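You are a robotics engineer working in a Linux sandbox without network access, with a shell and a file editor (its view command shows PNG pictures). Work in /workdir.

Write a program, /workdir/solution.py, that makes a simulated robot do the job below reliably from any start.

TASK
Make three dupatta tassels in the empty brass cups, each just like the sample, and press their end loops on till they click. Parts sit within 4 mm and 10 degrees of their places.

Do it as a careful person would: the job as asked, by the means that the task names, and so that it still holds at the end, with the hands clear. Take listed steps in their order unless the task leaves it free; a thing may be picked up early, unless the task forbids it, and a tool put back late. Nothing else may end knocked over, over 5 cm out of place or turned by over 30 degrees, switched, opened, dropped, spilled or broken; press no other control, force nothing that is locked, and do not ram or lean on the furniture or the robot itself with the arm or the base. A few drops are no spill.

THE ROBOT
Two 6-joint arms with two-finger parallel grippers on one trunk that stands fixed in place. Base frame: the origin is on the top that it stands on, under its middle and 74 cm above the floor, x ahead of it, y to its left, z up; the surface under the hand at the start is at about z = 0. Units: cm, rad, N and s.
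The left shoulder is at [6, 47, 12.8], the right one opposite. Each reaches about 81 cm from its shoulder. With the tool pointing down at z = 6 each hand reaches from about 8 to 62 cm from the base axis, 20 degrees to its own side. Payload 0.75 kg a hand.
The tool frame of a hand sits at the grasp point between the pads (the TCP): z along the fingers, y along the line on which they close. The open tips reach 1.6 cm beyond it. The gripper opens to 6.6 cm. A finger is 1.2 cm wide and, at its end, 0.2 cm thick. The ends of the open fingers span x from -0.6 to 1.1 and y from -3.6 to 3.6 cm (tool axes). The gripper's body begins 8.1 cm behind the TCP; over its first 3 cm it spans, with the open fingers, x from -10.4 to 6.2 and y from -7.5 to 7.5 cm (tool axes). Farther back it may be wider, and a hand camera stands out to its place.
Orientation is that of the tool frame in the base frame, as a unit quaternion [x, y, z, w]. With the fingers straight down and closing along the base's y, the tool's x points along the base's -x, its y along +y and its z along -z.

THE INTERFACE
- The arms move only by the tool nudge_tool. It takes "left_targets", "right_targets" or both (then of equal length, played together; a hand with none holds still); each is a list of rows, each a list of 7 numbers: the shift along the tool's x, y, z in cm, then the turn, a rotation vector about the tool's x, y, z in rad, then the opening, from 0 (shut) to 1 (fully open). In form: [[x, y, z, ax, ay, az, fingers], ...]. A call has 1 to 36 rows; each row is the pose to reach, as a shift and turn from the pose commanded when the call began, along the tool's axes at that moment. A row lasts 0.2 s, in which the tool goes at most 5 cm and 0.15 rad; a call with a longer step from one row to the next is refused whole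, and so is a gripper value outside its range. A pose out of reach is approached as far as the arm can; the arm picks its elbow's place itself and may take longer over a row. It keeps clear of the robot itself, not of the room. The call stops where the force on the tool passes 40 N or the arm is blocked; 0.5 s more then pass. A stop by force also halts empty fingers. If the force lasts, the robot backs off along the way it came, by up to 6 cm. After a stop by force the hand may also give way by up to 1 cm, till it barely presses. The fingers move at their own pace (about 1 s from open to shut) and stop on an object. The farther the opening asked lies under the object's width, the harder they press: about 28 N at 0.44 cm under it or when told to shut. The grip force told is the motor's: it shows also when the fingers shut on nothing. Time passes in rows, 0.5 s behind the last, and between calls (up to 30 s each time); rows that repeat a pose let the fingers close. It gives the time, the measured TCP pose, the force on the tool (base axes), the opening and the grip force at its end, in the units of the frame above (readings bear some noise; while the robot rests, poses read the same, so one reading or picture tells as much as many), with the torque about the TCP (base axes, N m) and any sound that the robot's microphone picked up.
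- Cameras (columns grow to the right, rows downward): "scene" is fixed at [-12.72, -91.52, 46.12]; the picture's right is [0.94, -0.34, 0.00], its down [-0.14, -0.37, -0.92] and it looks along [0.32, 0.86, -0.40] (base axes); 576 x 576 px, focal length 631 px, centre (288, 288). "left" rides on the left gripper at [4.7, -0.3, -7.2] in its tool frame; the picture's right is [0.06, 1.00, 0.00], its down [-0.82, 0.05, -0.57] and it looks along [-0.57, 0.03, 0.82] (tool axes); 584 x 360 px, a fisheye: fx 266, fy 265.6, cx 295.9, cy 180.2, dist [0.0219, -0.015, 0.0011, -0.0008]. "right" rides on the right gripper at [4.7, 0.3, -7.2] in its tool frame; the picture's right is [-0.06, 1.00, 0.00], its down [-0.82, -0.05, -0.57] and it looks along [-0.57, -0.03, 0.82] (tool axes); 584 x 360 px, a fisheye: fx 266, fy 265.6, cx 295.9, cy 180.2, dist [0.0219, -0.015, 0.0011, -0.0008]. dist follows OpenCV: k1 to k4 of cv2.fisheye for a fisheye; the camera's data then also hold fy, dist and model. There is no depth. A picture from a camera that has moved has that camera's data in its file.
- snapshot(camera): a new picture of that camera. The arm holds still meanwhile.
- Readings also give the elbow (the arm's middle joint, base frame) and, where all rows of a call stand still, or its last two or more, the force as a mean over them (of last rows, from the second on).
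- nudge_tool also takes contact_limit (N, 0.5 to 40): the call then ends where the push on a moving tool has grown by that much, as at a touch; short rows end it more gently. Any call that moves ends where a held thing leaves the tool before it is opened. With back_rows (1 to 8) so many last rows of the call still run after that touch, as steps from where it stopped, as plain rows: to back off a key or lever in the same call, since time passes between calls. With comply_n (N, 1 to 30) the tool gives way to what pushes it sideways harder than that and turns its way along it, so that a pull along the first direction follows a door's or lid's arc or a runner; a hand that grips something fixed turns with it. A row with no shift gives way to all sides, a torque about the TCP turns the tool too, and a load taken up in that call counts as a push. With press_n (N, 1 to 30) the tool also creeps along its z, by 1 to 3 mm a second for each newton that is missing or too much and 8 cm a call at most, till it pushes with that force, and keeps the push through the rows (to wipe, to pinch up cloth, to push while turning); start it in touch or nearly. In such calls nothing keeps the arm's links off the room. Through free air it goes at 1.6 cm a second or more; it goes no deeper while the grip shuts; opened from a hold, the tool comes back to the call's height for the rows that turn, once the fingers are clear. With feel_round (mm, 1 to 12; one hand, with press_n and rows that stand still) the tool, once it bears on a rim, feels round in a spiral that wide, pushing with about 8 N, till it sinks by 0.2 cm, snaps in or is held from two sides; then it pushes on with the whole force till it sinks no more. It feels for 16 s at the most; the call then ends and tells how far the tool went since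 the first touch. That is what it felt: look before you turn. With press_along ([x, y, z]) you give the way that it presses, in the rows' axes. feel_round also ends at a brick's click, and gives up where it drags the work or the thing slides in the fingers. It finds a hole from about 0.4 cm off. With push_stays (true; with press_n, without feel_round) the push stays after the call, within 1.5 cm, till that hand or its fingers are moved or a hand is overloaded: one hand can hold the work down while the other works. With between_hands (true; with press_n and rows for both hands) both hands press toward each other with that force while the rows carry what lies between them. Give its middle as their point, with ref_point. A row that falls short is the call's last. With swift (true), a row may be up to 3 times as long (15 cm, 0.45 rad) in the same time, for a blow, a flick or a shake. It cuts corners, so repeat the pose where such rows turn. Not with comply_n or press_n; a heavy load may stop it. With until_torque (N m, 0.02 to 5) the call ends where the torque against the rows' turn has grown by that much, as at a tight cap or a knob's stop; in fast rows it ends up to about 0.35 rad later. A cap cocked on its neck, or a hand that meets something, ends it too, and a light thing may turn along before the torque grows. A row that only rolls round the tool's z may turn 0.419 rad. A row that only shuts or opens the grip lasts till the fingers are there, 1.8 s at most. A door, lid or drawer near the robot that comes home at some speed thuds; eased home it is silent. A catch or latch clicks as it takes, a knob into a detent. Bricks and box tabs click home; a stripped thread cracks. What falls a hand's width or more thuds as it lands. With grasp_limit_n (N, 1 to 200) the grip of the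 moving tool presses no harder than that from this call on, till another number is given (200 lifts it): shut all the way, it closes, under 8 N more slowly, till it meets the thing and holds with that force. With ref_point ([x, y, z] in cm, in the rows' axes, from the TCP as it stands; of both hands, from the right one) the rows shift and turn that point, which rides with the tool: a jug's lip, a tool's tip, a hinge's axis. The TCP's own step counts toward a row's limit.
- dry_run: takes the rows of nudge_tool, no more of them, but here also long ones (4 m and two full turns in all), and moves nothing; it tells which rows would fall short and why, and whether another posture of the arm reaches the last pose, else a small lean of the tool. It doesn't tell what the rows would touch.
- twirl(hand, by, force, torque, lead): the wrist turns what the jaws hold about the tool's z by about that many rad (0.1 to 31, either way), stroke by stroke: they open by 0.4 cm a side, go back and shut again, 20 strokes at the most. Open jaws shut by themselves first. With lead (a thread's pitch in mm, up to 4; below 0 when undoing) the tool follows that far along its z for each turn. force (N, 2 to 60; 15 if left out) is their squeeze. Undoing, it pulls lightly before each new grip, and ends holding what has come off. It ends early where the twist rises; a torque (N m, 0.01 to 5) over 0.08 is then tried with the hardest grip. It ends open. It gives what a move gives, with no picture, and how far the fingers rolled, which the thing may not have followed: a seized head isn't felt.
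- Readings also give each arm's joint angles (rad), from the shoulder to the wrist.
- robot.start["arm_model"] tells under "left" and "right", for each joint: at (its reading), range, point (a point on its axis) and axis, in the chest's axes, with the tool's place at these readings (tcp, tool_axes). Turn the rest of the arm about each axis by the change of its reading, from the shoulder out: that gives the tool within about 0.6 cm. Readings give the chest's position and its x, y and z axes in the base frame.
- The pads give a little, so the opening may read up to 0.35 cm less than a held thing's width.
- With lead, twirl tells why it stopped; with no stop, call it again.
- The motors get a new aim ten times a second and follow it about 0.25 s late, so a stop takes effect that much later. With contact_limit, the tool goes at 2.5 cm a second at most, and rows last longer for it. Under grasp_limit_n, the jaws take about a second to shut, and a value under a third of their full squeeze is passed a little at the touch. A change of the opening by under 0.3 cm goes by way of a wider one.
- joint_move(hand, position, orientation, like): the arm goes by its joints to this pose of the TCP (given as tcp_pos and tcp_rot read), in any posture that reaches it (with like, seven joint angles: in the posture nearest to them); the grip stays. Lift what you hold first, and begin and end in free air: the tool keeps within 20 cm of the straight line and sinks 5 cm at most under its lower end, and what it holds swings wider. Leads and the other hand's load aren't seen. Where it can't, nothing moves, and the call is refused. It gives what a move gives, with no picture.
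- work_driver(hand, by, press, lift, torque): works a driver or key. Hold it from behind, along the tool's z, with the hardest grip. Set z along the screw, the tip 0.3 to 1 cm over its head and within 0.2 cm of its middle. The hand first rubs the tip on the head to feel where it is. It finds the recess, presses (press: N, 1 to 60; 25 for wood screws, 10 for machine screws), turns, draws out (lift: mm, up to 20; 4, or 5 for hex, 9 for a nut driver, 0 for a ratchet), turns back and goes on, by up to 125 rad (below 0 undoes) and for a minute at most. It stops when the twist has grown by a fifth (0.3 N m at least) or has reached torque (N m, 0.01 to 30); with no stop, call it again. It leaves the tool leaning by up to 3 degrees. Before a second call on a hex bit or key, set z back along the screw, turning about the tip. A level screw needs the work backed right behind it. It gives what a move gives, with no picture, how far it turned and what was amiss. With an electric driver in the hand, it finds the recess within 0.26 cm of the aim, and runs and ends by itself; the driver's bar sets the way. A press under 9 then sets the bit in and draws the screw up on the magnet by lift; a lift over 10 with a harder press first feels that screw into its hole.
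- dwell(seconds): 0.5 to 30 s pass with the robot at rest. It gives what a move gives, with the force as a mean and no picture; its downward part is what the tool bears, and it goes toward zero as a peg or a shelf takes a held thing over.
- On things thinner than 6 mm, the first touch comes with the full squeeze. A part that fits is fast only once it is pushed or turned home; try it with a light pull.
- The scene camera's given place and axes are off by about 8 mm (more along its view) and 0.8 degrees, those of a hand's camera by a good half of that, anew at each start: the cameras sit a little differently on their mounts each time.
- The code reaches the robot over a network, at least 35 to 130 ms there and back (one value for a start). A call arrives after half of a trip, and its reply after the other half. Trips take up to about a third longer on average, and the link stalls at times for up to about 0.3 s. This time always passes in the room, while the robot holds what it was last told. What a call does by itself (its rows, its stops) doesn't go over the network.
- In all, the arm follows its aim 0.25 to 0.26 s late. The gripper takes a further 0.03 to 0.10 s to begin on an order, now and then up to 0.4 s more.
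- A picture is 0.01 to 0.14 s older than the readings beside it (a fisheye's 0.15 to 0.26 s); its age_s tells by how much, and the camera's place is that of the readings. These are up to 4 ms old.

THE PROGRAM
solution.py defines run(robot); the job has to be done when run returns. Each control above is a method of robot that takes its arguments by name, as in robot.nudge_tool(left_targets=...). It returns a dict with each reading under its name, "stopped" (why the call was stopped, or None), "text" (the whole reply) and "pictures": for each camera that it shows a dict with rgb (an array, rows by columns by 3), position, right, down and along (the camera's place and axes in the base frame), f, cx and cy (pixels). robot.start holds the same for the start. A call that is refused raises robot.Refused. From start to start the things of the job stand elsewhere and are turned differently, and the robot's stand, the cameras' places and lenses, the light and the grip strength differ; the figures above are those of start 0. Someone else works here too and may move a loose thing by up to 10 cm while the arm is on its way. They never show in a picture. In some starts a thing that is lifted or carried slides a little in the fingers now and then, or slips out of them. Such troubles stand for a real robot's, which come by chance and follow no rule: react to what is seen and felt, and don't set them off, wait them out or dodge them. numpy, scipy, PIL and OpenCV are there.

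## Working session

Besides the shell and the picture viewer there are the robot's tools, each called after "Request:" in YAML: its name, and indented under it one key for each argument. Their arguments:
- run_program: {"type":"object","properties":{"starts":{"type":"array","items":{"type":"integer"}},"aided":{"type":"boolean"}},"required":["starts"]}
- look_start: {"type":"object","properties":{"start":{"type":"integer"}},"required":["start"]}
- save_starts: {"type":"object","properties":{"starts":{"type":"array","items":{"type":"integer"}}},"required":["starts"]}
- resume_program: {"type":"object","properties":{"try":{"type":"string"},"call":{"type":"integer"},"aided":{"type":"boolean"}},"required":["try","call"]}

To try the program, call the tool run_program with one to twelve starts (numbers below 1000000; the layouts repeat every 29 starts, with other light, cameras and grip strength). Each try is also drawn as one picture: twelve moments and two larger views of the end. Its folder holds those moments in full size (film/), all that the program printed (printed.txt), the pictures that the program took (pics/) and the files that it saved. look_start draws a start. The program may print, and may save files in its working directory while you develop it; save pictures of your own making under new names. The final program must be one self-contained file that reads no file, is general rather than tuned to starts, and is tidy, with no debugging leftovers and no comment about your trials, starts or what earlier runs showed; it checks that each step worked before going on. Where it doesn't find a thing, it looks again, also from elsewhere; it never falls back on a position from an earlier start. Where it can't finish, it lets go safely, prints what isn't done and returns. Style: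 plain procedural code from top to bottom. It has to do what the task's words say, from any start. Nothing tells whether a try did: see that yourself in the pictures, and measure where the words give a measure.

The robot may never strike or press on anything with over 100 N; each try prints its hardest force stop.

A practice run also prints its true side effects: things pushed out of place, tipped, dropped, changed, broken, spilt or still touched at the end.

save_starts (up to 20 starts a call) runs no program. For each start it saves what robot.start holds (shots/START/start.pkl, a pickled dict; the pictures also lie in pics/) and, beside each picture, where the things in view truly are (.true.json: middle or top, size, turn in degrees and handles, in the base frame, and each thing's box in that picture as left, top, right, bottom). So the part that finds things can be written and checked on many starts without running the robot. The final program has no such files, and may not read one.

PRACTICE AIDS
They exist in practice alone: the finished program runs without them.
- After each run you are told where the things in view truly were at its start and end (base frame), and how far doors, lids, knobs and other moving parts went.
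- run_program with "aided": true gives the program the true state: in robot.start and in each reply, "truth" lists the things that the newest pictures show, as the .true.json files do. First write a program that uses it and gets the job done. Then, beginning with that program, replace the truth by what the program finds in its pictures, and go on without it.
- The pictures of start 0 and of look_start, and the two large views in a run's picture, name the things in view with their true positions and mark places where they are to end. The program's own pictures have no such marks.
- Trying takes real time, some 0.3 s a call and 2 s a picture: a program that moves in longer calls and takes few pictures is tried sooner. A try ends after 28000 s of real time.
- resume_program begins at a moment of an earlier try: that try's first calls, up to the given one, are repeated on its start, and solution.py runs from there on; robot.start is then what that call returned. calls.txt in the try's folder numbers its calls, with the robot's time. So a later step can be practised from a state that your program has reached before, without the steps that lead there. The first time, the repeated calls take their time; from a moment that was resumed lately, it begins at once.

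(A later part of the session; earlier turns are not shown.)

```bash
cd /workdir; cat src/d_map.py src/e_plan.py src/f_survey.py
```

```text
# ---------------------------------------------------------------- map and calibration

def new_mark(kind, foot, floor=None):
    """A thing on the map; its floor is the height it is known to stand at."""
    MARKS.append({"kind": kind, "foot": np.array(foot, float), "floor": floor, "there": True})
    return MARKS[-1]


def adjust(rounds=2):
    """Fit both arms' errors, the readings' noise and the things' places to all sights."""
    views = [view for view in VIEWS if any("mark" in sight for sight in view["sights"])]
    marks = list({id(s["mark"]): s["mark"] for view in views for s in view["sights"] if "mark" in s}.values())
    size = len(ERROR_SPREAD)
    first_mark = 2 * size + 6 * len(views)
    column = {id(mark): first_mark + 3 * k for k, mark in enumerate(marks)}
    for _ in range(rounds):
        values, rows, columns, misses = [], [], [], []
        for k, view in enumerate(views):
            place_view(view)
            sights = [sight for sight in view["sights"] if "mark" in sight]
            points = np.array([s["mark"]["foot"] + UP * s["lift"] for s in sights])
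            weight = np.array([s["weight"] for s in sights])
            miss = np.einsum("nij,nj->ni", weight, np.array([s["middle"] for s in sights]) - local(view, points))
            trust = 1 / np.sqrt(1 + (miss ** 2).sum(1) / 12)
            for sight, value in zip(sights, length(miss)):
                sight["miss"] = value
            spins = np.vstack([np.eye(3)[:2], view["joint axes"], view["tool"].T])
            hubs = np.vstack([view["joint points"][[0, 0]], view["joint points"], [view["tcp"]] * 3])
            swing = np.cross(spins, points[:, None] - hubs)
            plain, own = np.tile(np.eye(3), (len(sights), 1, 1)), np.tile(view["tool"].T, (len(sights), 1, 1))
            rates = np.concatenate([-plain, -swing[:, :8], -own, -swing[:, 8:], -swing[:, 2:8], plain], 1)
            rates = np.einsum("nij,nkj->nik", weight @ view["axes"].T * trust[:, None, None], rates)
            shared = np.r_[HANDS.index(view["hand"]) * size + np.arange(size), 2 * size + 6 * k + np.arange(6)]
            where = np.array([np.r_[shared, column[id(s["mark"])] + np.arange(3)] for s in sights])
            rows.append(np.repeat(sum(map(len, misses)) + np.arange(miss.size), where.shape[1]))
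            columns.append(np.repeat(where, 3, 0).ravel())
            values.append(rates.ravel())
            misses.append((miss * trust[:, None]).ravel())
        firmness = [ERROR_SPREAD ** -2] * 2 + [JOINT_NOISE ** -2] * len(views)
        pull = [-ARM[hand]["errors"] for hand in HANDS] + [-view["noise"] for view in views]
        for mark in marks:
            drop = 0.0 if mark["floor"] is None else mark["floor"] - mark["foot"][2]
            firmness.append([1e-2, 1e-2, 1e-2 if mark["floor"] is None else 1 / (0.02 ** 2 + (drop / 3) ** 2)])
            pull.append(UP * drop)
        firmness, pull, misses = np.concatenate(firmness), np.concatenate(pull), np.concatenate(misses)
        rates = sparse.csr_matrix((np.concatenate(values), (np.concatenate(rows), np.concatenate(columns))),
                                  (len(misses), len(pull)))
        step = splu((rates.T @ rates + sparse.diags(firmness)).tocsc()).solve(rates.T @ misses + firmness * pull)
        for k, hand in enumerate(HANDS):
            ARM[hand]["errors"] = ARM[hand]["errors"] + step[k * size:(k + 1) * size]
        for k, view in enumerate(views):
            view["noise"] = view["noise"] + step[2 * size + 6 * k:][:6]
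        for mark in marks:
            mark["foot"] = mark["foot"] + step[column[id(mark)]:][:3]
    for view in VIEWS:
        place_view(view)


def gather(views, gate):
    """Group sights of one kind that lie within the gate of each other into marks."""
    MARKS.clear()
    loose = [(view, sight, ground_at(view, sight, sight["floor"])) for view in views for sight in view["sights"]]
    for _, sight, _ in loose:
        sight.pop("mark", None)
    while loose:
        places = np.array([place[:2] for _, _, place in loose])
        kinds = np.array([sight["kind"] for _, sight, _ in loose])
        gaps = length(places[:, None] - places) + 99 * (kinds[:, None] != kinds)
        seed = np.maximum(1 - (gaps / gate) ** 2, 0).sum(1).argmax()
        group = {}
        for k in np.argsort(gaps[seed]):
            if gaps[seed, k] < gate:
                group.setdefault(id(loose[k][0]), k)
        if len(group) < 2:
            break
        members = [loose[k] for k in group.values()]
        floor = np.median([sight["floor"] for _, sight, _ in members] + [members[0][1]["floor"]] * (1 - len(group) % 2))
        foot = np.r_[np.mean([place[:2] for _, _, place in members], 0), floor]
        if all(length(mark["foot"] - foot) > 1.6 for mark in MARKS):
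            mark = new_mark(str(kinds[seed]), foot, floor)
            mark["count"] = len(members)
            for _, sight, _ in members:
                sight["mark"] = mark
        loose = [item for k, item in enumerate(loose) if k not in group.values()]


def mosaic(views, height):
    """A level plane as the views agree on it: their median colour in each cell."""
    size = TABLE[1] - TABLE[0]
    coarse = np.mgrid[:size[0], :size[1], :1].reshape(3, *size).transpose(1, 2, 0) + np.r_[TABLE[0] + 0.5, height]
    layers = np.empty((*size * CELLS, 3, len(views)), np.uint8)
    for k, view in enumerate(views):
        pixels = pixels_of(view, coarse).astype(np.float32)
        clear = in_sight(view, pixels) & ~behind_fingers(view, pixels, 5) & (length(coarse - view["eye"]) < 58)
        layer = np.clip(128 * sample(colours(view), cv2.resize(pixels, None, fx=CELLS, fy=CELLS)), 0, 254)
        layer[cv2.resize(clear.astype(np.uint8), None, fx=CELLS, fy=CELLS) == 0] = 255
        layers[..., k] = layer
    layers.sort(kind="stable")
    count = (layers[..., :1, :] < 255).sum(-1, keepdims=True, dtype=np.int16)
    middle = np.take_along_axis(layers, (count - 1) // 2, -1)[..., 0]
    return np.where(count[..., 0] > 0, middle / np.float32(128), np.float32(1))


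def cell_place(cell, height):
    return np.r_[TABLE[0] + (np.array(cell) + 0.5) / CELLS, height]


def ring_mean(image, inner, outer):
    """Mean of a mosaic over a ring round each cell."""
    reach = int(outer * CELLS) + 1
    radius = np.hypot(*np.mgrid[-reach:reach + 1, -reach:reach + 1]) / CELLS
    kernel = ((radius >= inner) & (radius <= outer)).astype(np.float32)
    return cv2.filter2D(image, -1, kernel / kernel.sum())


def row_of_three(score, spacing, height):
    """The three evenly spaced places in a line whose lowest score is highest, and that score."""
    best = (-np.inf, None)
    for heading in np.radians(np.arange(0, 180, 1.5)):
        step = spacing * level(heading)
        row = score
        for side in (-1, 1):
            move = np.c_[np.eye(2), side * CELLS * step[1::-1]]
            row = np.minimum(row, cv2.warpAffine(score, move, score.shape[::-1]))
        if row.max() > best[0]:
            middle = cell_place(np.unravel_index(row.argmax(), row.shape), height)
            best = (row.max(), [middle - step, middle, middle + step])
    return best


def sight_mark(views, mark):
    """Tie the mark of a cup or a tassel to all views that show it well."""
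    for view in views:
        distance = length(mark["foot"] - view["eye"])
        if mark["kind"] == "cup":
            sight = distance < 40 and view["eye"][2] - CUP_RIM > 0.5 * distance and fit_rim(view, mark["foot"])
        else:
            sight = distance < 45 and fit_outline(view, "tassel", mark["foot"], reach=3 + 130 / distance, hidden=2.2)
        if sight and (mark["kind"] == "cup" or sight["match"] > 0.55):
            view["sights"].append({**sight, "mark": mark})


def find_cups(views):
    """Feet of the three empty cups."""
    image = mosaic(views, CUP_RIM)
    gold = 1.5 * image[..., 1] - image[..., 2]
    rim = ring_mean(gold, 1.35, 1.7)
    score, feet = row_of_three(np.minimum(rim - ring_mean(gold, 0, 1.0), rim - ring_mean(gold, 2.1, 2.6)),
                               CUP_SPACING, CUP_FLOOR)
    if score < 0.05:
        raise Trouble("the three empty cups were not found")
    return feet


def red_columns(views):
    """How much each cell looks like a standing tassel."""
    scores = []
    for height in (4.0, 7.0):
        red = np.clip(tints(mosaic(views, height))[0], 0, 0.7)
        scores.append(ring_mean(red, 0, 0.7) - 0.7 * ring_mean(red, 2.2, 3.2))
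    return np.minimum(*scores)


def find_sample(views, red):
    """Foot of the sample: the tassel that has a large bead on it."""
    teal = np.clip(-tints(mosaic(views, SEAT["bead"] + middle_of("bead")))[0], 0, 0.7)
    score = np.minimum(red, ring_mean(teal, 0, 0.8))
    return cell_place(np.unravel_index(score.argmax(), score.shape), CUP_FLOOR)


def disc(radius):
    return cv2.getStructuringElement(cv2.MORPH_ELLIPSE, (2 * round(radius * CELLS) + 1,) * 2)


def patches(mask, radius):
    """Outlines of the patches of a mosaic's mask that hold a disc of that radius."""
    mask = cv2.morphologyEx(mask.astype(np.uint8), cv2.MORPH_OPEN, disc(radius))
    return cv2.findContours(mask, cv2.RETR_EXTERNAL, cv2.CHAIN_APPROX_SIMPLE)[0]


def map_clutter(views):
    """For each of a few heights, how far each cell is from clutter that high: tray rim, small things, basket."""
    image = mosaic(views, 1.0)
    red, blue, bright = tints(image)
    rim, small, basket = np.zeros((3, *red.shape), np.uint8)
    cv2.drawContours(small, patches((abs(red + 0.05) > 0.3) | (blue < -0.25) | (bright < -1.0), 0.5), -1, 1, -1)
    for mark in MARKS:
        if mark["there"] and mark["kind"] in LAYERS[1:]:
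            cv2.circle(small, np.round((mark["foot"][:2] - TABLE[0]) * CELLS).astype(int)[::-1].tolist(), 9, 0, -1)
    for tray in sorted(patches(grounds(image)[1], 1.0), key=cv2.contourArea)[-1:]:
        WORLD["tray"] = cv2.boxPoints(cv2.minAreaRect(tray))
        cv2.polylines(rim, [np.round(WORLD["tray"]).astype(np.int32)], True, 1, 2)
    red, blue, bright = tints(cv2.GaussianBlur(image, (0, 0), 2))
    wicker = cv2.morphologyEx((red - blue > 0.13).astype(np.uint8), cv2.MORPH_CLOSE, disc(1.0))
    pieces = [piece for piece in patches(wicker, 1.0) if cv2.arcLength(piece, True) > 70 * CELLS]
    for piece in pieces:
        cv2.fillConvexPoly(basket, cv2.convexHull(piece), 1)
    masks = {1.3: rim, 2.8: small, 9.5: cv2.dilate(basket, disc(1.0)), 16.5: cv2.erode(basket, disc(2.5))}
    return {top: cv2.distanceTransform(1 - mask, cv2.DIST_L2, 5) / CELLS for top, mask in masks.items()}


def on_tray(place):
    cell = (place[:2] - TABLE[0]) * CELLS
    return "tray" in WORLD and cv2.pointPolygonTest(WORLD["tray"], cell[::-1].tolist(), False) > 0


# ---------------------------------------------------------------- keeping clear

def cylinders(kind, foot):
    """A thing as upright cylinders: x, y, radius, top."""
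    if kind == "tassel":
        return [[*foot[:2], 1.25, foot[2] + SHAPE[kind][-1, 1]], [*foot[:2], 0.3, foot[2] + PIN_TIP]]
    return [[*foot[:2], SHAPE[kind][:, 0].max() + 0.1 * (kind == "loop"), foot[2] + TALL[kind]]]


def obstacles(around=None):
    """All slender things on the map, but for those at one place."""
    things = list(WORLD["fixtures"])
    for mark in MARKS:
        if mark["there"] and (around is None or length(mark["foot"][:2] - around[:2]) > 1):
            things += cylinders(mark["kind"], mark["foot"])
    return np.array(things)


def gaps_to(things, centres):
    """How far points are from the nearest obstacle."""
    cells = np.clip(((centres[..., :2] - TABLE[0]) * CELLS).astype(int), 0, (TABLE[1] - TABLE[0]) * CELLS - 1)
    apart = [length(centres[..., None, :2] - things[:, :2]) - things[:, 2]]
    apart += [distance[cells[..., :1], cells[..., 1:]] for distance in WORLD["clutter"].values()]
    apart, above = np.concatenate(apart, -1), centres[..., 2:] - np.r_[things[:, 3], list(WORLD["clutter"])]
    return np.where(above > 0, np.hypot(np.maximum(apart, 0), above), apart).min(-1)


def clearance(poses, width, things, load=None):
    """For each pose, how near the hand and its load come to an obstacle."""
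    finger = FINGER_BALLS + [0, width / 2, 0, 0]
    balls = [finger, finger * [1, -1, 1, 1], HAND_BALLS]
    if load:
        heights = np.arange(0.6, min(TALL[load["kind"]], 7), 1.2)[:, None]
        balls.append(np.c_[load["foot"] + heights * load["axis"], 0 * heights + 1.4])
    balls = np.vstack(balls)
    centres = np.array([position + balls[:, :3] @ axes.T for position, axes in poses])
    return (gaps_to(things, centres) - balls[:, 3]).min(1)


def raised(hand, q, height):
    """Joint angles of the same attitude higher up, drawn in toward the base where the reach ends."""
    position, axes = chain(hand, q)[:2]
    if position[2] < height:
        for back in range(0, 30, 3):
            above = solve(hand, np.r_[position[:2], height] - back * level(bearing(hand, position)[0]), axes, q)
            if above is not None and above[2] > 0.6:
                return [above]
    return []


def travel(hand, position, axes):
    """Bring the hand to a pose by the shortest of a few ways that keeps clear of everything."""
    arm, things = ARM[hand], obstacles()
    goal = solve(hand, position, axes)
    if goal is None:
        raise Trouble(f"the {hand} hand cannot reach {np.round(position, 1)}")
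    middle = solve(hand, *post(hand, np.degrees(arm["q"][0] + goal[0]) / 2, 32, 28, 0, 15))
    ways = []
    for first in (0, 14, 21, 27):
        for last in (0, 14, 21, 27):
            for between in ([], [middle])[:1 + (first == last)]:
                stops = [arm["q"], *raised(hand, arm["q"], first), *between, *raised(hand, goal, last), goal]
                poses = [chain(hand, q)[:2] for q in joint_path(hand, stops, 2.0)]
                gaps = clearance(poses, arm["width"], things, arm["load"])
                ends = np.minimum(np.arange(len(gaps)), np.arange(len(gaps))[::-1])
                wanted = np.minimum(1.0 + 0.5 * ends, 3.0)
                low = np.maximum(min(8, position[2], poses[0][0][2]) - np.array([p[2] for p, _ in poses]), 0)
                ways.append((20 * (np.maximum(wanted - gaps, 0) ** 2 + low ** 2).sum() + len(gaps), gaps.min(), stops))
    cost, gap, stops = min(ways, key=lambda way: way[0])
    note("travel", hand, round(cost), round(gap, 1), len(stops))
    drive(hand, joint_path(hand, stops, 3.5))


def held(kind, tilt):
    """How a part sits in the fingers: its foot and axis in the tool frame."""
    height, tips, _ = HOLD[kind]
    axis = np.array([-np.sin(tilt), 0, -np.cos(tilt)])
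    x = 0.35 + 0.7 * np.sin(tilt) * (kind == "cap")
    z = FINGERTIP[1, 2] - (height - tips - (FINGERTIP[1, 0] - x) * np.sin(tilt)) / np.cos(tilt)
    return {"kind": kind, "tilt": tilt, "foot": np.array([x, 0, z]) - height * axis, "axis": axis}


def carrying(load, foot, heading):
    """The tool's pose that stands its load upright with the foot at a place."""
    axes = attitude(heading, load["tilt"])
    axes = turn(np.cross(axes @ load["axis"], UP)) @ axes
    return foot - axes @ load["foot"], axes


def stand_off(position, axes):
    """A pose drawn back from a grasp, from which the camera shows the part."""
    return position + 4 * UP - 5 * axes[:, 2], axes


def opening(kind):
    return HOLD[kind][2] + 1.3


def stance(hand, load, foot, rise, things, heading):
    """How well a hand can hold a load at a place and draw it up by `rise`: (merit, room, heading), or None."""
    position, axes = carrying(load, foot, heading)
    swivel = abs(wrap(heading - bearing(hand, foot)[0]))
    ends, q = [position + rise * UP, stand_off(position, axes)[0]], None
    for place in ends + [position]:
        q = solve(hand, place, axes, q)
        if q is None or q[2] < 0.45 or q[4] < 0.3 or swivel > 2:
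            return None
    poses = [(position + t * (end - position), axes) for end in ends for t in (0, 0.12, 0.25, 0.5, 0.75, 1)]
    room = clearance(poses, opening(load["kind"]), things).min()
    return min(room, 1.2) + 0.05 * min(room, 3) - 0.25 * swivel, room, heading


def rise_over(kind):
    """How far above its seat a part is held before it is set on."""
    return 4.0 if kind == "tassel" else CUP_FLOOR + PIN_TIP + 2.5 - SEAT[kind]


def nearby(foot, extra=()):
    """The obstacles that a hand at a place could meet."""
    things = np.vstack([obstacles(foot), *extra])
    gaps = length(things[:, :2] - foot[:2])
    return things[gaps <= max(gaps.min(), 28)]


def best_stances(kind, foot, rise, extra=()):
    """For each hand and tilt that can hold a part at a place, the best stance."""
    things, found = nearby(foot, extra), {}
    for hand in HANDS:
        for tilt in TILTS:
            for swivel in SWIVELS:
                merit = found.get((hand, tilt), (-np.inf,))[0]
                if merit < 1.3 - 0.25 * abs(swivel):
                    option = stance(hand, held(kind, tilt), foot, rise, things, bearing(hand, foot)[0] + swivel)
                    if option and option[0] > merit:
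                        found[hand, tilt] = option
    return found


def turning_stances(mark, foot, angle, ways):
    """Like best_stances for both ends of a move that turns a loop by an angle, give or take half a turn."""
    takes, gives, here, there = {}, {}, nearby(mark["foot"]), nearby(foot)
    for hand, tilt in ways:
        load, pairs = held("loop", tilt), []
        for heading in bearing(hand, foot)[0] + SWIVELS[:9]:
            give = stance(hand, load, foot, rise_over("loop"), there, heading)
            for half in (0, np.pi) if give else ():
                pairs.append((stance(hand, load, mark["foot"], 3.5, here, heading - angle + half), give))
        pairs = [pair for pair in pairs if pair[0]]
        if pairs:
            takes[hand, tilt], gives[hand, tilt] = max(pairs, key=lambda pair: pair[0][0] + pair[1][0])
    return takes, gives


def best_way(takes, gives):
    """Of the hands and tilts that suit both ends of a move, the best, as (merit, room, hand, tilt)."""
    ways = [(takes[way][0] + gives[way][0] - 1.2 * abs(way[1] - 0.3), min(takes[way][1], gives[way][1]), *way)
            for way in takes if way in gives]
    return max(ways, default=(-9, -9, None, None))


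# ---------------------------------------------------------------- survey

def look_around(hand):
    views = []
    for spot in LOOKOUTS[hand] + [HOME]:
        drive(hand, joint_path(hand, [ARM[hand]["q"], solve(hand, *post(hand, *spot))], 4.0))
        if len(views) < len(LOOKOUTS[hand]):
            views.append(snap(hand))
    return views


def survey():
    """Look the table over with both hands, calibrate them and map everything."""
    for hand in HANDS:
        slide(hand, *post(hand, *HOME), pace=3.0)
        renew_order(hand)
    for hand in HANDS:
        views = look_around(hand)
        VIEWS.extend(views)
        calibrate_mount(hand, views)
        ARM[hand]["table colour"] = table_colour(views)
    for gates in ((4, 3, 2, 1.2), (1.2, 0.8)):
        for view in VIEWS:
            place_view(view)
            view["sights"] = spot_parts(view)
        for gate in gates:
            gather(VIEWS, gate)
            adjust(3)
    cups, red = find_cups(VIEWS), red_columns(VIEWS)
    rack, sample_foot = row_of_three(red, RACK_SPACING, RACK_FLOOR)[1], find_sample(VIEWS, red)
    for foot in cups:
        STACKS.append({"cup": new_mark("cup", foot, CUP_FLOOR), "parts": []})
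        sight_mark(VIEWS, STACKS[-1]["cup"])
    for foot in rack:
        sight_mark(VIEWS, new_mark("tassel", foot, RACK_FLOOR))
    adjust(3)
    cups = [stack["cup"]["foot"] for stack in STACKS]
    along = unit(cups[2] - cups[0])
    WORLD["row"] = np.arctan2(along[1], along[0])
    block = [[*(cups[1] + t * along)[:2], 3.3, BLOCK_TOP] for t in np.linspace(-8.5, 8.5, 9)]
    block += [[*(cups[1] + t * along)[:2], 1.5, 1.2] for t in (-12, 12)]
    for mark in MARKS:
        if mark["kind"] in LAYERS[1:] and min(length(mark["foot"][:2] - c[:2]) - c[2] for c in block) < 0:
            mark["there"] = False
    for kind in LAYERS[1:]:
        for mark in [mark for mark in MARKS if mark["kind"] == kind and mark["there"]][3:]:
            mark["there"] = False
    WORLD["fixtures"] = block + TRUNK + [[*place[:2], 2.9, 2.8] for place in np.linspace(rack[0], rack[2], 5)]
    WORLD["fixtures"] += [[sample_foot[0] + x, sample_foot[1] + y, radius, top] for x, y, radius, top in SAMPLE]
    WORLD["clutter"], WORLD["lost at"] = map_clutter(VIEWS), cups[1]
```

```bash
cd /workdir; cat src/g_hands.py src/h_job.py; cat dev/wrap.py dev/m2.py build.sh
```

```text
# ---------------------------------------------------------------- handling

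def sight_of(view, mark, reach=9):
    """Sight of a standing part near its mark, or None."""
    kind = mark["kind"]
    sight = fit_outline(view, kind, mark["foot"], reach=reach, hidden=2.2 if kind == "tassel" else -1)
    note("   sight", kind, sight and (round(sight["match"], 2), round(sight["shown"], 2), round(size_error(view, sight, mark["floor"]), 3), sight["tints"]))
    if sight and sight["match"] > 0.5 and abs(size_error(view, sight, mark["floor"])) < 0.08 and true_colour(sight):
        return sight
    return None


def true_colour(sight):
    red, blue, _ = sight["tints"]
    gold = blue < -0.15 and red < 0.45
    return {"tassel": red > 0.4, "bead": red < -0.3, "pearl": blue > -0.08 and abs(red) < 0.25}.get(sight["kind"], gold)


def locate(view, mark, reach=9):
    """Find a standing part near its mark and move the mark there. Gives the sight, or None."""
    sight = sight_of(view, mark, reach)
    if sight:
        foot = ground_at(view, sight, mark["floor"])
        note("  located", foot - mark["foot"], truth_miss(mark["kind"], foot))
        mark["foot"] = foot
        if mark["kind"] == "loop":
            mark["ring"] = ring_heading(view, foot)
    return sight


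def inspect(hand, mark):
    """Make sure that a part still stands at its mark."""
    view = snap(hand)
    sight = locate(view, mark)
    if not sight:
        mark["there"], WORLD["lost at"] = False, mark["foot"]
        raise Trouble(f"a {mark['kind']} is not where it was")
    return view, sight


def load_foot(hand):
    return tool_point(hand, ARM[hand]["load"]["foot"])


def check_load(hand, view):
    """Measure how the load sits in the fingers now."""
    load, (eye, mount) = ARM[hand]["load"], ARM[hand]["mount"]
    kind, lift = load["kind"], middle_of(load["kind"])
    if ARM[hand]["width"] < 0.5:
        raise Trouble(f"the {kind} has slipped out of the fingers")
    sight = fit_outline(view, kind, view["tcp"] + view["tool"] @ load["foot"], view["tool"] @ load["axis"], reach=10,
                        lean=0.1 if kind == "tassel" else 1e-4)
    if not sight or sight["match"] < 0.35:
        note("  load not seen", sight and sight["match"], truth_load(hand))
        return
    middle, axis = load["foot"] + lift * load["axis"], mount @ sight["axis"]
    by_size = eye + mount @ sight["middle"] * load["scale"]
    new = by_size if kind == "tassel" else eye + unit(by_size - eye) * length(middle - eye)
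    note("  load", new - middle, "by size", by_size - middle, "lean", np.degrees(axis - load["axis"]), "match", round(sight["match"], 2), "width", ARM[hand]["width"], truth_load(hand))
    if length(axis - load["axis"]) > 0.035:
        load["axis"] = axis
    load["foot"] = new - lift * load["axis"]


def approach(hand, mark, tilt, heading):
    """Bring the open hand to where its camera shows a part from near by."""
    ARM[hand]["grip"] = opening(mark["kind"]) / FULL_OPENING
    travel(hand, *stand_off(*carrying(held(mark["kind"], tilt), mark["foot"], heading)))
    inspect(hand, mark)


def pick(hand, mark, tilt, heading):
    """Take a part from where it stands and lift it."""
    arm, kind = ARM[hand], mark["kind"]
    load = held(kind, tilt)
    approach(hand, mark, tilt, heading)
    slide(hand, *carrying(load, mark["foot"] + min(TALL[kind], 2.3) * UP, heading), pace=2.0)
    inspect(hand, mark)
    position, axes = carrying(load, mark["foot"], heading)
    slide(hand, position + 0.5 * UP, axes, settle=1)
    sink(hand, load["foot"], mark["foot"], axes, within=0.1)
    centre(hand, load["foot"], mark["foot"], axes, within=0.15)
    view, sight = inspect(hand, mark)
    reply = grip(hand, 0)
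    position, axes = pose(hand)
    note("  gripped", arm["width"], reply[hand + "_finger_force"], "off", axes.T @ (mark["foot"] - position) - load["foot"], "moved", position - view["tcp"])
    if abs(arm["width"] - HOLD[kind][2]) > 0.4:
        grip(hand, opening(kind))
        raise Trouble(f"the fingers did not close on the {kind}")
    load["scale"] = np.exp(size_error(view, sight, mark["floor"]))
    load["foot"], load["axis"] = view["tool"].T @ (mark["foot"] - view["tcp"]), axes.T @ UP
    load["foot"][1] = -HOLD[kind][0] * load["axis"][1]
    load["from"], load["heading"], load["ring"] = mark["foot"], heading, mark.get("ring", 0) - heading
    arm["load"], mark["there"] = load, False
    truth_grasp(hand)
    slide(hand, position + 3.5 * UP, axes, pace=1.5)
    check_load(hand, snap(hand))


def release(hand):
    """Open the fingers and draw back."""
    arm = ARM[hand]
    grip(hand, opening(arm["load"]["kind"]))
    arm["load"] = None
    slide(hand, *stand_off(*pose(hand)), pace=2.0)


def bring(hand, foot, heading, pace=1.2):
    """Move the upright load in a straight line till its foot is at a place."""
    slide(hand, *carrying(ARM[hand]["load"], foot, heading), pace=pace)


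def lower(hand, foot, heading, step=0.3, within=0.08):
    """Lower the upright load to a place by feel. Gives False if something holds it up."""
    load = ARM[hand]["load"]
    return sink(hand, load["foot"], foot, carrying(load, foot, heading)[1], step, within)


def hover(hand, foot, heading):
    """Bring the load from above to exactly a place."""
    load = ARM[hand]["load"]
    bring(hand, foot + 0.7 * UP, heading)
    lower(hand, foot, heading, within=0.15)
    centre(hand, load["foot"], foot, carrying(load, foot, heading)[1])
    note("  hover", load_foot(hand) - foot, truth_load(hand))


def put_down(hand, foot, heading):
    """Stand the load on the table."""
    load = ARM[hand]["load"]
    travel(hand, *carrying(load, foot + 3.5 * UP, heading))
    check_load(hand, snap(hand))
    if load["kind"] == "tassel":
        hover(hand, foot + 2.4 * UP, heading)
    bring(hand, foot + 0.6 * UP, heading)
    lower(hand, foot, heading)
    release(hand)
    inspect(hand, new_mark(load["kind"], foot, foot[2]))


def nudges(heading):
    """Changes of aim for one attempt after another. A camera judges least well along its view."""
    return [a * level(heading) + b * level(heading + np.pi / 2)
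            for a, b in ((0, 0), (0, 0), (-0.2, 0), (0.2, 0), (-0.4, 0), (0.4, 0), (0, 0.2), (0, -0.2))]


def seat_tassel(hand, stack, heading):
    """Stand the held tassel in a cup."""
    foot, rim = stack["cup"]["foot"], (CUP_RIM - CUP_FLOOR) * UP
    travel(hand, *carrying(ARM[hand]["load"], foot + rise_over("tassel") * UP, heading))
    for nudge in nudges(heading):
        view = snap(hand)
        check_load(hand, view)
        sight = fit_rim(view, foot)
        note("  rim", sight and (ground_at(view, sight, CUP_FLOOR) - foot, sight["match"]))
        aim = (ground_at(view, sight, CUP_FLOOR) if sight else foot) + nudge
        hover(hand, aim + rim + 0.3 * UP, heading)
        if lower(hand, aim + rim - 0.8 * UP, heading):
            bring(hand, aim + 0.5 * UP, heading, pace=0.6)
            lower(hand, aim, heading)
            note("  seated", load_foot(hand) - aim, truth_load(hand))
            if load_foot(hand)[2] < CUP_FLOOR + 0.6:
                break
        note("  MISSED", load_foot(hand) - aim, truth_load(hand))
        bring(hand, foot + rise_over("tassel") * UP, heading)
    else:
        raise Trouble("the tassel does not go into its cup")
    release(hand)
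    mark = new_mark("tassel", foot, CUP_FLOOR)
    inspect(hand, mark)
    stack["parts"].append(mark)


def lean_of(view, stack):
    """Where the tip of a stack's pin must be by the parts on it, and how high they are as a share of it."""
    foot, mark = stack["cup"]["foot"], stack["parts"][:3][-1]
    share = (mark["floor"] + middle_of(mark["kind"]) * (1.4 if mark["kind"] == "tassel" else 1) - CUP_FLOOR) / PIN_TIP
    for shift in [0 * UP] + [0.6 * level(angle) for angle in np.arange(6) * np.pi / 3]:
        sight = sight_of(view, {**mark, "foot": mark["foot"] + shift})
        if sight:
            mark["foot"] = ground_at(view, sight, mark["floor"])
            return np.r_[(foot + (mark["foot"] - foot) / share)[:2], CUP_FLOOR + PIN_TIP], share
    return None, 0.0


def pin_tip(view, stack):
    """Where the tip of a stack's pin is, and where the parts on it suggest."""
    guess, share = lean_of(view, stack)
    start = stack["cup"]["foot"] + PIN_TIP * UP if guess is None else guess
    tip = find_tip(view, start, SEAT[LAYERS[len(stack["parts"])]])
    note("  tip", tip if tip is None else tip - stack["cup"]["foot"], "guess", start - stack["cup"]["foot"], round(share, 2), truth_tip(stack, start if tip is None else tip))
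    if tip is None:
        return start, guess
    along = unit((tip - view["eye"]) * [1, 1, 0])
    gap = (start - tip) @ along
    return tip + along * gap * (1.0 if abs(gap) > 0.45 else 0.5 * share), guess


def press(hand, foot, heading):
    """Push the held loop home, harder and harder, till it clicks."""
    arm = ARM[hand]
    goal = solve(hand, *carrying(arm["load"], foot, heading), arm["q"])
    _, _, axes, points = chain(hand, goal)
    torque = np.cross(axes, foot - points) @ -UP
    way = np.where(abs(torque) > 1, np.sign(torque), arm["way"])
    for force in (0, 3, 6, 9, 12, 16, 20):
        if "snap" not in arm["heard"]:
            reply = send(hand, [goal + lag(hand, goal, way) + force * torque / STIFFNESS] * 2)
            note("  press", force, load_foot(hand) - foot, reply[hand + "_force"], arm["width"], arm["heard"], truth_load(hand))
    send(hand, [arm["q"] + lag(hand, goal, 0 * way)] * 2)
    arm["wander"] = np.zeros(6)
    return "snap" in arm["heard"]


def enter(hand, stack, tip, guess, heading):
    """Lower the load over the tip of the pin. Gives True if it is on the pin, and a loop if it is fast."""
    arm = ARM[hand]
    arm["heard"], depth = "", 0.4 if arm["load"]["kind"] == "loop" else 0.9
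    hover(hand, tip + 0.3 * UP, heading)
    free = lower(hand, tip - depth * UP, heading, step=0.25)
    if "snap" in arm["heard"]:
        return True
    if not free and arm["load"]["kind"] != "loop":
        return False
    now, share = lean_of(snap(hand), stack)
    note("  entered", free, load_foot(hand) - tip, "pin moved", None if now is None or guess is None else now - guess, truth_load(hand))
    if guess is not None and (now is None or length(now - guess) > 0.55):
        return False
    return arm["load"]["kind"] != "loop" or press(hand, np.r_[tip[:2], SEAT["loop"]], heading)


def thread(hand, stack, heading):
    """Set the held part on a tassel's pin."""
    kind = ARM[hand]["load"]["kind"]
    seat = seat_of(stack, kind)
    above = seat + rise_over(kind) * UP + level(heading)
    travel(hand, *carrying(ARM[hand]["load"], above, heading))
    for nudge in nudges(heading):
        view = snap(hand)
        check_load(hand, view)
        tip, guess = pin_tip(view, stack)
        if enter(hand, stack, tip + nudge, guess, heading):
            break
        note("  MISSED", load_foot(hand) - tip, truth_load(hand))
        bring(hand, np.r_[load_foot(hand)[:2], tip[2] + 1.5], heading)
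        bring(hand, above, heading)
    else:
        raise Trouble(f"the {kind} does not go onto the pin")
    if kind != "loop":
        bring(hand, seat + 0.5 * UP, heading, pace=0.8)
        lower(hand, seat + 0.05 * UP, heading, within=0.15)
        note("  seated", load_foot(hand) - seat, truth_load(hand))
    place = np.r_[load_foot(hand)[:2], seat[2]]
    release(hand)
    mark = new_mark(kind, place, seat[2])
    if kind != "loop":
        inspect(hand, mark)
    else:
        locate(snap(hand), mark)
        note("  ring", np.degrees(mark.get("ring", 0) - WORLD["row"]), truth_near(kind, place))
    stack["parts"].append(mark)


# ---------------------------------------------------------------- the job

def loose(kind):
    placed = [id(part) for stack in STACKS for part in stack["parts"]]
    return [mark for mark in MARKS if mark["kind"] == kind and mark["there"] and id(mark) not in placed]


def seat_of(stack, kind):
    return np.r_[stack["cup"]["foot"][:2], SEAT[kind]]


def use(hand):
    """Send the other hand out of the way."""
    other = HANDS[hand == "left"]
    if length(pose(other)[0] - post(other, *HOME)[0]) > 3:
        travel(other, *post(other, *HOME))


def free_spots(extra):
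    """Open places on the table between the arms, the roomiest first."""
    spots = np.mgrid[12:50:3, -36:37:3, :1].reshape(3, -1).T + [0, 0, 0.0]
    things = np.vstack([obstacles(), *extra])
    low, high = gaps_to(things, spots + 0.5 * UP), gaps_to(things, spots + 9 * UP)
    merit = np.minimum(low, 5) + 0.5 * np.minimum(high, 12) - 0.12 * length(spots - [24, 0, 0])
    return [spots[k] for k in np.argsort(-merit) if low[k] > 3 and not on_tray(spots[k])][:25]


def relay(mark, gives, extra=()):
    """Move a part to an open place from which it can be set on."""
    kind, options = mark["kind"], []
    takes = best_stances(kind, mark["foot"], 3.5)
    for spot in free_spots(extra):
        there = best_stances(kind, spot, 3.5, extra)
        first, second = best_way(takes, there), best_way(there, gives)
        options.append((first[0] + second[0], first, spot, there))
        if first[1] > min(0.8, roomiest(takes) - 0.2) and second[1] > 0.8:
            break
    _, (_, room, hand, tilt), spot, there = max(options, key=lambda option: option[0])
    note("RELAY", kind, mark["foot"], "to", spot, hand, round(np.degrees(tilt)), "room", round(room, 1))
    use(hand)
    pick(hand, mark, tilt, takes[hand, tilt][2])
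    put_down(hand, spot, there[hand, tilt][2])
    MARKS[-1]["relayed"] = True


def clear_the_cups():
    """Move away the parts that the standing tassels would hem in."""
    tassels = [cylinders("tassel", stack["cup"]["foot"]) for stack in STACKS]
    for kind in LAYERS[1:]:
        for mark in loose(kind):
            if min(length(mark["foot"] - stack["cup"]["foot"]) for stack in STACKS) < 13:
                later, now = (roomiest(best_stances(kind, mark["foot"], 3.5, extra)) for extra in (tassels, ()))
                if later < min(0.6, now - 0.3):
                    relay(mark, best_stances(kind, seat_of(STACKS[1], kind), rise_over(kind)), tassels)


def roomiest(stances):
    return max((room for _, room, _ in stances.values()), default=-9)


def add_part(kind):
    """Bring one more part of a kind onto a stack that lacks it, or at least nearer to that."""
    stacks = [stack for stack in STACKS if len(stack["parts"]) == LAYERS.index(kind)]
    parts = loose(kind)
    if not parts:
        raise Trouble(f"no {kind} is to be seen")
    takes = [best_stances(kind, part["foot"], 3.5) for part in parts]
    gives = [best_stances(kind, seat_of(stack, kind), rise_over(kind)) for stack in stacks]
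    merits = np.array([[best_way(take, give)[0] for give in gives] for take in takes])
    pairs = list(zip(*linear_sum_assignment(-np.maximum(merits, -1))))
    if kind == "tassel":
        far = np.argmax([bearing("left", stack["cup"]["foot"])[1] for stack in stacks])
        pairs = [(part, far) for part in range(len(parts))]
    i, j = max(pairs, key=lambda pair: merits[pair])
    part, stack, take, give = parts[i], stacks[j], takes[i], gives[j]
    least = min(0.4, roomiest(take) - 0.3, roomiest(give) - 0.3)
    _, room, hand, tilt = best_way(take, give)
    if room < least:
        return relay(part, give)
    use(hand)
    if kind == "loop":
        if "ring" not in part:
            approach(hand, part, tilt, take[hand, tilt][2])
        turning = turning_stances(part, seat_of(stack, kind), WORLD["row"] - part["ring"], take.keys() & give.keys())
        if best_way(*turning)[1] >= least:
            take, give = turning
            _, room, hand, tilt = best_way(take, give)
            use(hand)
        elif not part.get("relayed"):
            return relay(part, give)
    note("MOVE", kind, part["foot"], "to", stack["cup"]["foot"], hand, round(np.degrees(tilt)), "rooms", round(take[hand, tilt][1], 1), round(give[hand, tilt][1], 1), "headings", np.degrees([take[hand, tilt][2], give[hand, tilt][2]]), WORLD["time"])
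    pick(hand, part, tilt, take[hand, tilt][2])
    heading = give[hand, tilt][2]
    if kind == "loop":
        heading += np.clip(wrap(2 * (WORLD["row"] - ARM[hand]["load"]["ring"] - heading)) / 2, -0.12, 0.12)
    (seat_tassel if kind == "tassel" else thread)(hand, stack, heading)


# ---------------------------------------------------------------- putting things right

def lacking(kind):
    """How many parts of a kind are neither on the stacks nor known to lie about."""
    return sum(len(stack["parts"]) <= LAYERS.index(kind) for stack in STACKS) - len(loose(kind))


def note_parts(view):
    """Put missing parts that a picture shows on the map."""
    for sight in spot_parts(view):
        kind, foot = sight["kind"], ground_at(view, sight, sight["floor"])
        if kind in LAYERS and lacking(kind) > 0 and length(foot - view["eye"]) < 45:
            things = obstacles()
            if (length(things[:, :2] - foot[:2]) - things[:, 2]).min() > 0.3:
                note("  found", kind, foot, truth_miss(kind, foot))
                new_mark(kind, foot, sight["floor"])


def overlook(place):
    """The hand and the lookout that show a place well."""
    hand = min(HANDS, key=lambda hand: abs(bearing(hand, place)[1] - 35))
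    direction, distance = bearing(hand, place)
    radius = np.clip(distance - 8, 21, 48)
    tilt = np.degrees(np.arctan2(distance - radius + 4.7, 33)) - 22
    return hand, (INWARD[hand] * np.degrees(direction), radius, 27, 0, np.clip(tilt, -28, 15))


def search():
    """Look for missing parts: first round the place where one was lost, then over the whole table."""
    near = [WORLD["lost at"] + shift for shift in [0 * UP] + [9 * level(k * np.pi / 2) for k in range(4)]]
    for hand, spot in [overlook(place) for place in near] + [(hand, spot) for hand in HANDS for spot in LOOKOUTS[hand]]:
        if any(lacking(kind) > 0 for kind in LAYERS) and solve(hand, *post(hand, *spot)) is not None:
            use(hand)
            travel(hand, *post(hand, *spot))
            note_parts(snap(hand))


def back_off(hand):
    """Draw a hand up and out of whatever it is in."""
    arm = ARM[hand]
    if arm["width"] < 0.5:
        arm["load"], WORLD["lost at"] = None, pose(hand)[0] * [1, 1, 0]
        grip(hand, 4.0)
    position, axes = pose(hand)
    height = CUP_FLOOR + PIN_TIP + 3.5 if arm["load"] else position[2] + 5
    for goal in raised(hand, arm["q"], min(height, position[2] + 9, 22)):
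        slide(hand, *chain(hand, goal)[:2])
    renew_order(hand)


def recover():
    """After a step that failed: free the hands, put back what they hold and find what is missing."""
    for hand in HANDS:
        if length(pose(hand)[0] - post(hand, *HOME)[0]) > 3:
            back_off(hand)
        load = ARM[hand]["load"]
        if load:
            put_down(hand, load["from"], load["heading"])
    ARM["left"]["grip"] = ARM["right"]["grip"] = 1.0
    search()


def work():
    """Build the stacks layer by layer, and put right what goes wrong on the way."""
    setbacks, shaken = 0, False
    for kind in LAYERS:
        while any(len(stack["parts"]) == LAYERS.index(kind) for stack in STACKS):
            try:
                if shaken or lacking(kind) > 0:
                    recover()
                    shaken = False
                if not any(stack["parts"] for stack in STACKS):
                    clear_the_cups()
                add_part(kind)
            except Trouble as trouble:
                setbacks, shaken = setbacks + 1, True
                note("TROUBLE", trouble, WORLD["time"])
                if setbacks > DEV_SETBACKS:
                    raise


import pickle,contextlib,traceback,time,sys
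CALLS=[];TRUTH={};ALL=[]
class Spy:
    def __init__(s,r): s.r=r;s.start=r.start;s.Refused=r.Refused
    def __getattr__(s,n):
        def call(**k):
            r=getattr(s.r,n)(**k)
            CALLS.append((n,k,{a:b for a,b in r.items() if a!='pictures'},{h:(ARM[h]['aim'].copy(),ARM[h]['errors'].copy()) for h in ARM}))
            if 'time_s' in r: WORLD['time']=r['time_s']
            if r.get('stopped'): print('STOPPED',len(CALLS),r['stopped'])
            if r.get('heard'): print('SOUND',len(CALLS),r['heard'])
            for t in r.get('truth',[]): TRUTH[t['name'],tuple(t['centre'])]=t
            if 'truth' in r: WORLD['truth']=r['truth']
            return r
        return call
_snap=snap
def snap(hand,*a,**k):
    v=_snap(hand,*a,**k);v['call']=len(CALLS);v['n']=len(ALL);v['tag']=WORLD.get('tag');ALL.append(v)
    if len(ALL)>27: ALL[-4].pop('rgb',None)
    return v
def dump():
    for v in ALL: v.pop('rgb',None)
    pickle.dump(dict(ARM=ARM,VIEWS=VIEWS,ALL=ALL,MARKS=MARKS,STACKS=STACKS,CALLS=CALLS,TRUTH=list(TRUTH.values()),WORLD={k:v for k,v in WORLD.items() if k not in('robot','colours','finger gap','shown','masked')}),open('state.pkl','wb'))
def run(robot):
    np.set_printoptions(suppress=True,precision=2,linewidth=200,legacy='1.25')
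    cv2.setNumThreads(0)
    with open('out.txt','w',buffering=1) as f, contextlib.redirect_stdout(f):
        try: main(Spy(robot))
        except Exception: traceback.print_exc(file=f)
        print('END t',WORLD.get('time'),'calls',len(CALLS),'pics',len(ALL),'cpu',round(time.process_time()))
        dump()
NAME={'bead':'large bead','pearl':'pearl bead','cap':'bell cap','loop':'end loop','spare':'spare bead','tassel':'silk tassel'}
def note(*a): print(*a) if a[0][0]==' ' or a[0]=='travel' else print(*a,'call',len(CALLS),'pic',len(ALL))
def truth_near(kind,p):
    T=[t for t in WORLD.get('truth',[]) if t['name']==NAME[kind]]
    return min(T,key=lambda t:length(np.array(t['centre'])-p)) if T else None
def truth_miss(kind,foot,axis=UP):
    t=truth_near(kind,foot+UP*TALL[kind]/2)
    return f"| T-e {np.array(t['centre'])-axis*TALL[kind]/2-foot} tilt {t['tilt']}" if t else ''
def truth_load(hand):
    L=ARM[hand]['load'];return truth_miss(L['kind'],load_foot(hand),pose(hand)[1]@L['axis'])
def truth_grasp(hand): note('  grasp',truth_load(hand))
def truth_tip(stack,tip):
    m=stack['parts'][-1];t=truth_near(m['kind'],m['foot']+UP*TALL[m['kind']]/2)
    return f"| T-tip {(np.array(t['centre'])-tip)[:2]} tilt {t['tilt']}" if t else ''
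DEV_SETBACKS=4
def main(robot):
    WORLD['robot']=robot
    for h in HANDS: load_arm(h,robot.start)
    survey()
    print([(m['kind'],m.get('count'),m['foot']) for m in MARKS if m['there']])
    work()
    for h in HANDS: travel(h,*post(h,*HOME))
    print('DONE')
#!/bin/bash
# build.sh [dev main]: with a dev main the program logs; without it is the final file
cd /workdir
if [ -z "$1" ]; then cat src/[a-z]_*.py > solution.py; else cat src/[a-y]_*.py dev/wrap.py $1 > solution.py; fi
python3 -c "import ast;ast.parse(open('solution.py').read())" && wc -l solution.py
```

```bash
cd /workdir; for s in 7 5 15; do echo "=== $s"; grep -B6 -E "TROUBLE a pearl" runs/010_start$s/out.txt | grep -vE "sink|centre" | cut -c1-220; done
```

```text
=== 7
   sight pearl (0.82, 1.0, 0.006, array([-0.07,  0.12, -0.28], dtype=float32))
  located [0.04 0.02 0.  ] | T-e [0.54 0.3  0.  ] tilt 0
   sight pearl (0.41, 1.0, -0.004, array([-0.08,  0.13, -0.38], dtype=float32))
TROUBLE a pearl is not where it was 484.3 call 359 pic 93
--
  located [-0.08  0.03 -0.  ] | T-e [0.46 0.4  0.  ] tilt 0
   sight pearl (0.62, 1.0, -0.003, array([-0.05,  0.08, -0.19], dtype=float32))
  located [ 0.03 -0.    0.  ] | T-e [0.44 0.41 0.  ] tilt 0
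   sight pearl (0.5, 1.0, 0.009, array([-0.06,  0.07, -0.29], dtype=float32))
TROUBLE a pearl is not where it was 501.1 call 371 pic 97
travel right 17 4.1 2
  found pearl [20.56 -3.74 -0.  ] | T-e [11.84  5.74 12.3 ] tilt 0
travel right 18 11.5 2
MOVE pearl [20.56 -3.74 -0.  ] to [32.09 -5.32  1.8 ] left 18 rooms 4.1 3.7 headings [-73.98 -63.5 ] 512.0 call 376 pic 98
travel left 30 3.0 2
   sight pearl (0.0, 1.0, 0.009, array([ 0.01,  0.  , -0.01], dtype=float32))
TROUBLE a pearl is not where it was 516.9 call 378 pic 99
--
travel left 11 9.3 2
travel left 11 9.3 2
  found pearl [ 5.22 19.99 -0.  ] | T-e [ 27.18 -17.99  12.3 ] tilt 0
MOVE pearl [ 5.22 19.99 -0.  ] to [32.09 -5.32  1.8 ] left 18 rooms 8.0 3.7 headings [-91.65 -63.5 ] 567.2 call 406 pic 110
travel left 20 7.9 2
   sight pearl (0.0, 1.0, -0.003, array([ 0.01, -0.  , -0.07], dtype=float32))
TROUBLE a pearl is not where it was 571.7 call 408 pic 111
--
  located [ 0.1   0.01 -0.  ] | T-e [0.54 0.29 0.  ] tilt 0
   sight pearl (0.74, 1.0, 0.003, array([-0.07,  0.12, -0.32], dtype=float32))
  located [-0.01 -0.02  0.  ] | T-e [ 0.55  0.31 -0.  ] tilt 0
   sight pearl (0.49, 1.0, -0.001, array([-0.08,  0.13, -0.39], dtype=float32))
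TROUBLE a pearl is not where it was 620.7 call 443 pic 126
=== 5
  located [-0.07 -0.09 -0.  ] | T-e [-0.01  0.31  0.05] tilt 0
MOVE pearl [  6.67 -28.46   0.01] to [27.53  2.73  1.8 ] right 18 rooms 1.5 4.7 headings [132.93  66.59] 524.9 call 420 pic 91
travel right 24 4.9 2
   sight pearl (0.72, 1.0, 0.003, array([-0.05,  0.08, -0.11], dtype=float32))
  located [ 0.11 -0.04 -0.01] | T-e [ 0.12  0.3  -0.  ] tilt 0
   sight pearl (0.42, 1.0, 0.013, array([-0.05,  0.07, -0.42], dtype=float32))
TROUBLE a pearl is not where it was 532.8 call 424 pic 93
--
  found pearl [  6.71 -28.48  -0.  ] | T-e [0.19 0.28 0.  ] tilt 0
MOVE pearl [  6.71 -28.48  -0.  ] to [27.53  2.73  1.8 ] right 18 rooms 1.5 4.7 headings [132.8   66.59] 542.1 call 430 pic 95
travel right 26 4.1 2
   sight pearl (0.75, 1.0, 0.001, array([-0.05,  0.08, -0.08], dtype=float32))
  located [ 0.06 -0.01  0.  ] | T-e [ 0.13  0.28 -0.  ] tilt 0
   sight pearl (0.49, 1.0, 0.006, array([-0.05,  0.08, -0.4 ], dtype=float32))
TROUBLE a pearl is not where it was 550.8 call 434 pic 97
--
  found pearl [  6.71 -28.46  -0.  ] | T-e [0.19 0.26 0.  ] tilt 0
MOVE pearl [  6.71 -28.46  -0.  ] to [27.53  2.73  1.8 ] right 18 rooms 1.5 4.7 headings [132.79  66.59] 559.9 call 440 pic 99
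travel right 26 4.1 2
   sight pearl (0.75, 1.0, -0.004, array([-0.05,  0.08, -0.06], dtype=float32))
  located [ 0.06 -0.03  0.  ] | T-e [ 0.12  0.29 -0.  ] tilt 0
   sight pearl (0.44, 1.0, 0.01, array([-0.05,  0.07, -0.39], dtype=float32))
TROUBLE a pearl is not where it was 568.6 call 444 pic 101
--
  located [ 0.01 -0.02  0.  ] | T-e [ 0.13  0.3  -0.  ] tilt 0
   sight pearl (0.52, 1.0, 0.01, array([-0.04,  0.07, -0.42], dtype=float32))
  located [ 0.   -0.01 -0.  ] | T-e [0.13 0.32 0.  ] tilt 0
   sight pearl (0.36, 1.0, -0.057, array([-0.06,  0.09, -0.42], dtype=float32))
TROUBLE a pearl is not where it was 589.2 call 458 pic 106
--
   sight pearl (0.92, 1.0, 0.002, array([-0.05,  0.09, -0.19], dtype=float32))
  located [ 0.01  0.09 -0.02] | T-e [-0.01  0.36  0.  ] tilt 0
   sight pearl (0.52, 1.0, 0.008, array([-0.05,  0.07, -0.33], dtype=float32))
  located [ 0.07 -0.11  0.  ] | T-e [-0.08  0.47  0.  ] tilt 0
   sight pearl (0.45, 1.0, -0.052, array([-0.05,  0.03, -0.56], dtype=float32))
TROUBLE a pearl is not where it was 687.2 call 531 pic 125
=== 15
travel right 27 5.9 2
MOVE pearl [ 12.63 -12.09   0.01] to [38.46 16.21  1.8 ] left 18 rooms 4.0 4.2 headings [-83.6  -43.49] 524.8 call 402 pic 94
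travel left 36 5.5 2
   sight pearl (0.98, 1.0, -0.05, array([-0.05,  0.14,  0.3 ], dtype=float32))
  located [-0.02  0.1  -0.01] | T-e [-0.41  0.29 -0.  ] tilt 0
   sight pearl (0.12, 1.0, -0.024, array([-0.  ,  0.02, -0.04], dtype=float32))
TROUBLE a pearl is not where it was 532.5 call 406 pic 96
--
  located [-0.01 -0.03  0.  ] | T-e [-0.25  0.77  0.  ] tilt 0
   sight pearl (0.74, 1.0, 0.013, array([-0.06,  0.11, -0.56], dtype=float32))
  located [0.04 0.05 0.  ] | T-e [-0.29  0.72  0.  ] tilt 0
   sight pearl (0.48, 1.0, 0.019, array([-0.07,  0.11, -0.8 ], dtype=float32))
TROUBLE a pearl is not where it was 562.8 call 425 pic 103
--
  located [ 0.01  0.06 -0.  ] | T-e [-0.28  0.75  0.  ] tilt 0
   sight pearl (0.6, 1.0, 0.013, array([-0.06,  0.11, -0.6 ], dtype=float32))
  located [-0.02  0.02  0.  ] | T-e [-0.26  0.72 -0.  ] tilt 0
   sight pearl (0.48, 1.0, 0.016, array([-0.07,  0.11, -0.79], dtype=float32))
TROUBLE a pearl is not where it was 579.3 call 437 pic 107
--
   sight pearl (0.88, 1.0, -0.003, array([-0.05,  0.13,  0.02], dtype=float32))
  located [ 0.03  0.03 -0.  ] | T-e [-0.27  0.74  0.  ] tilt 0
   sight pearl (0.65, 1.0, 0.014, array([-0.06,  0.11, -0.54], dtype=float32))
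  located [0.01 0.01 0.  ] | T-e [-0.28  0.73 -0.  ] tilt 0
   sight pearl (0.5, 1.0, 0.02, array([-0.07,  0.12, -0.79], dtype=float32))
TROUBLE a pearl is not where it was 594.6 call 448 pic 111
```

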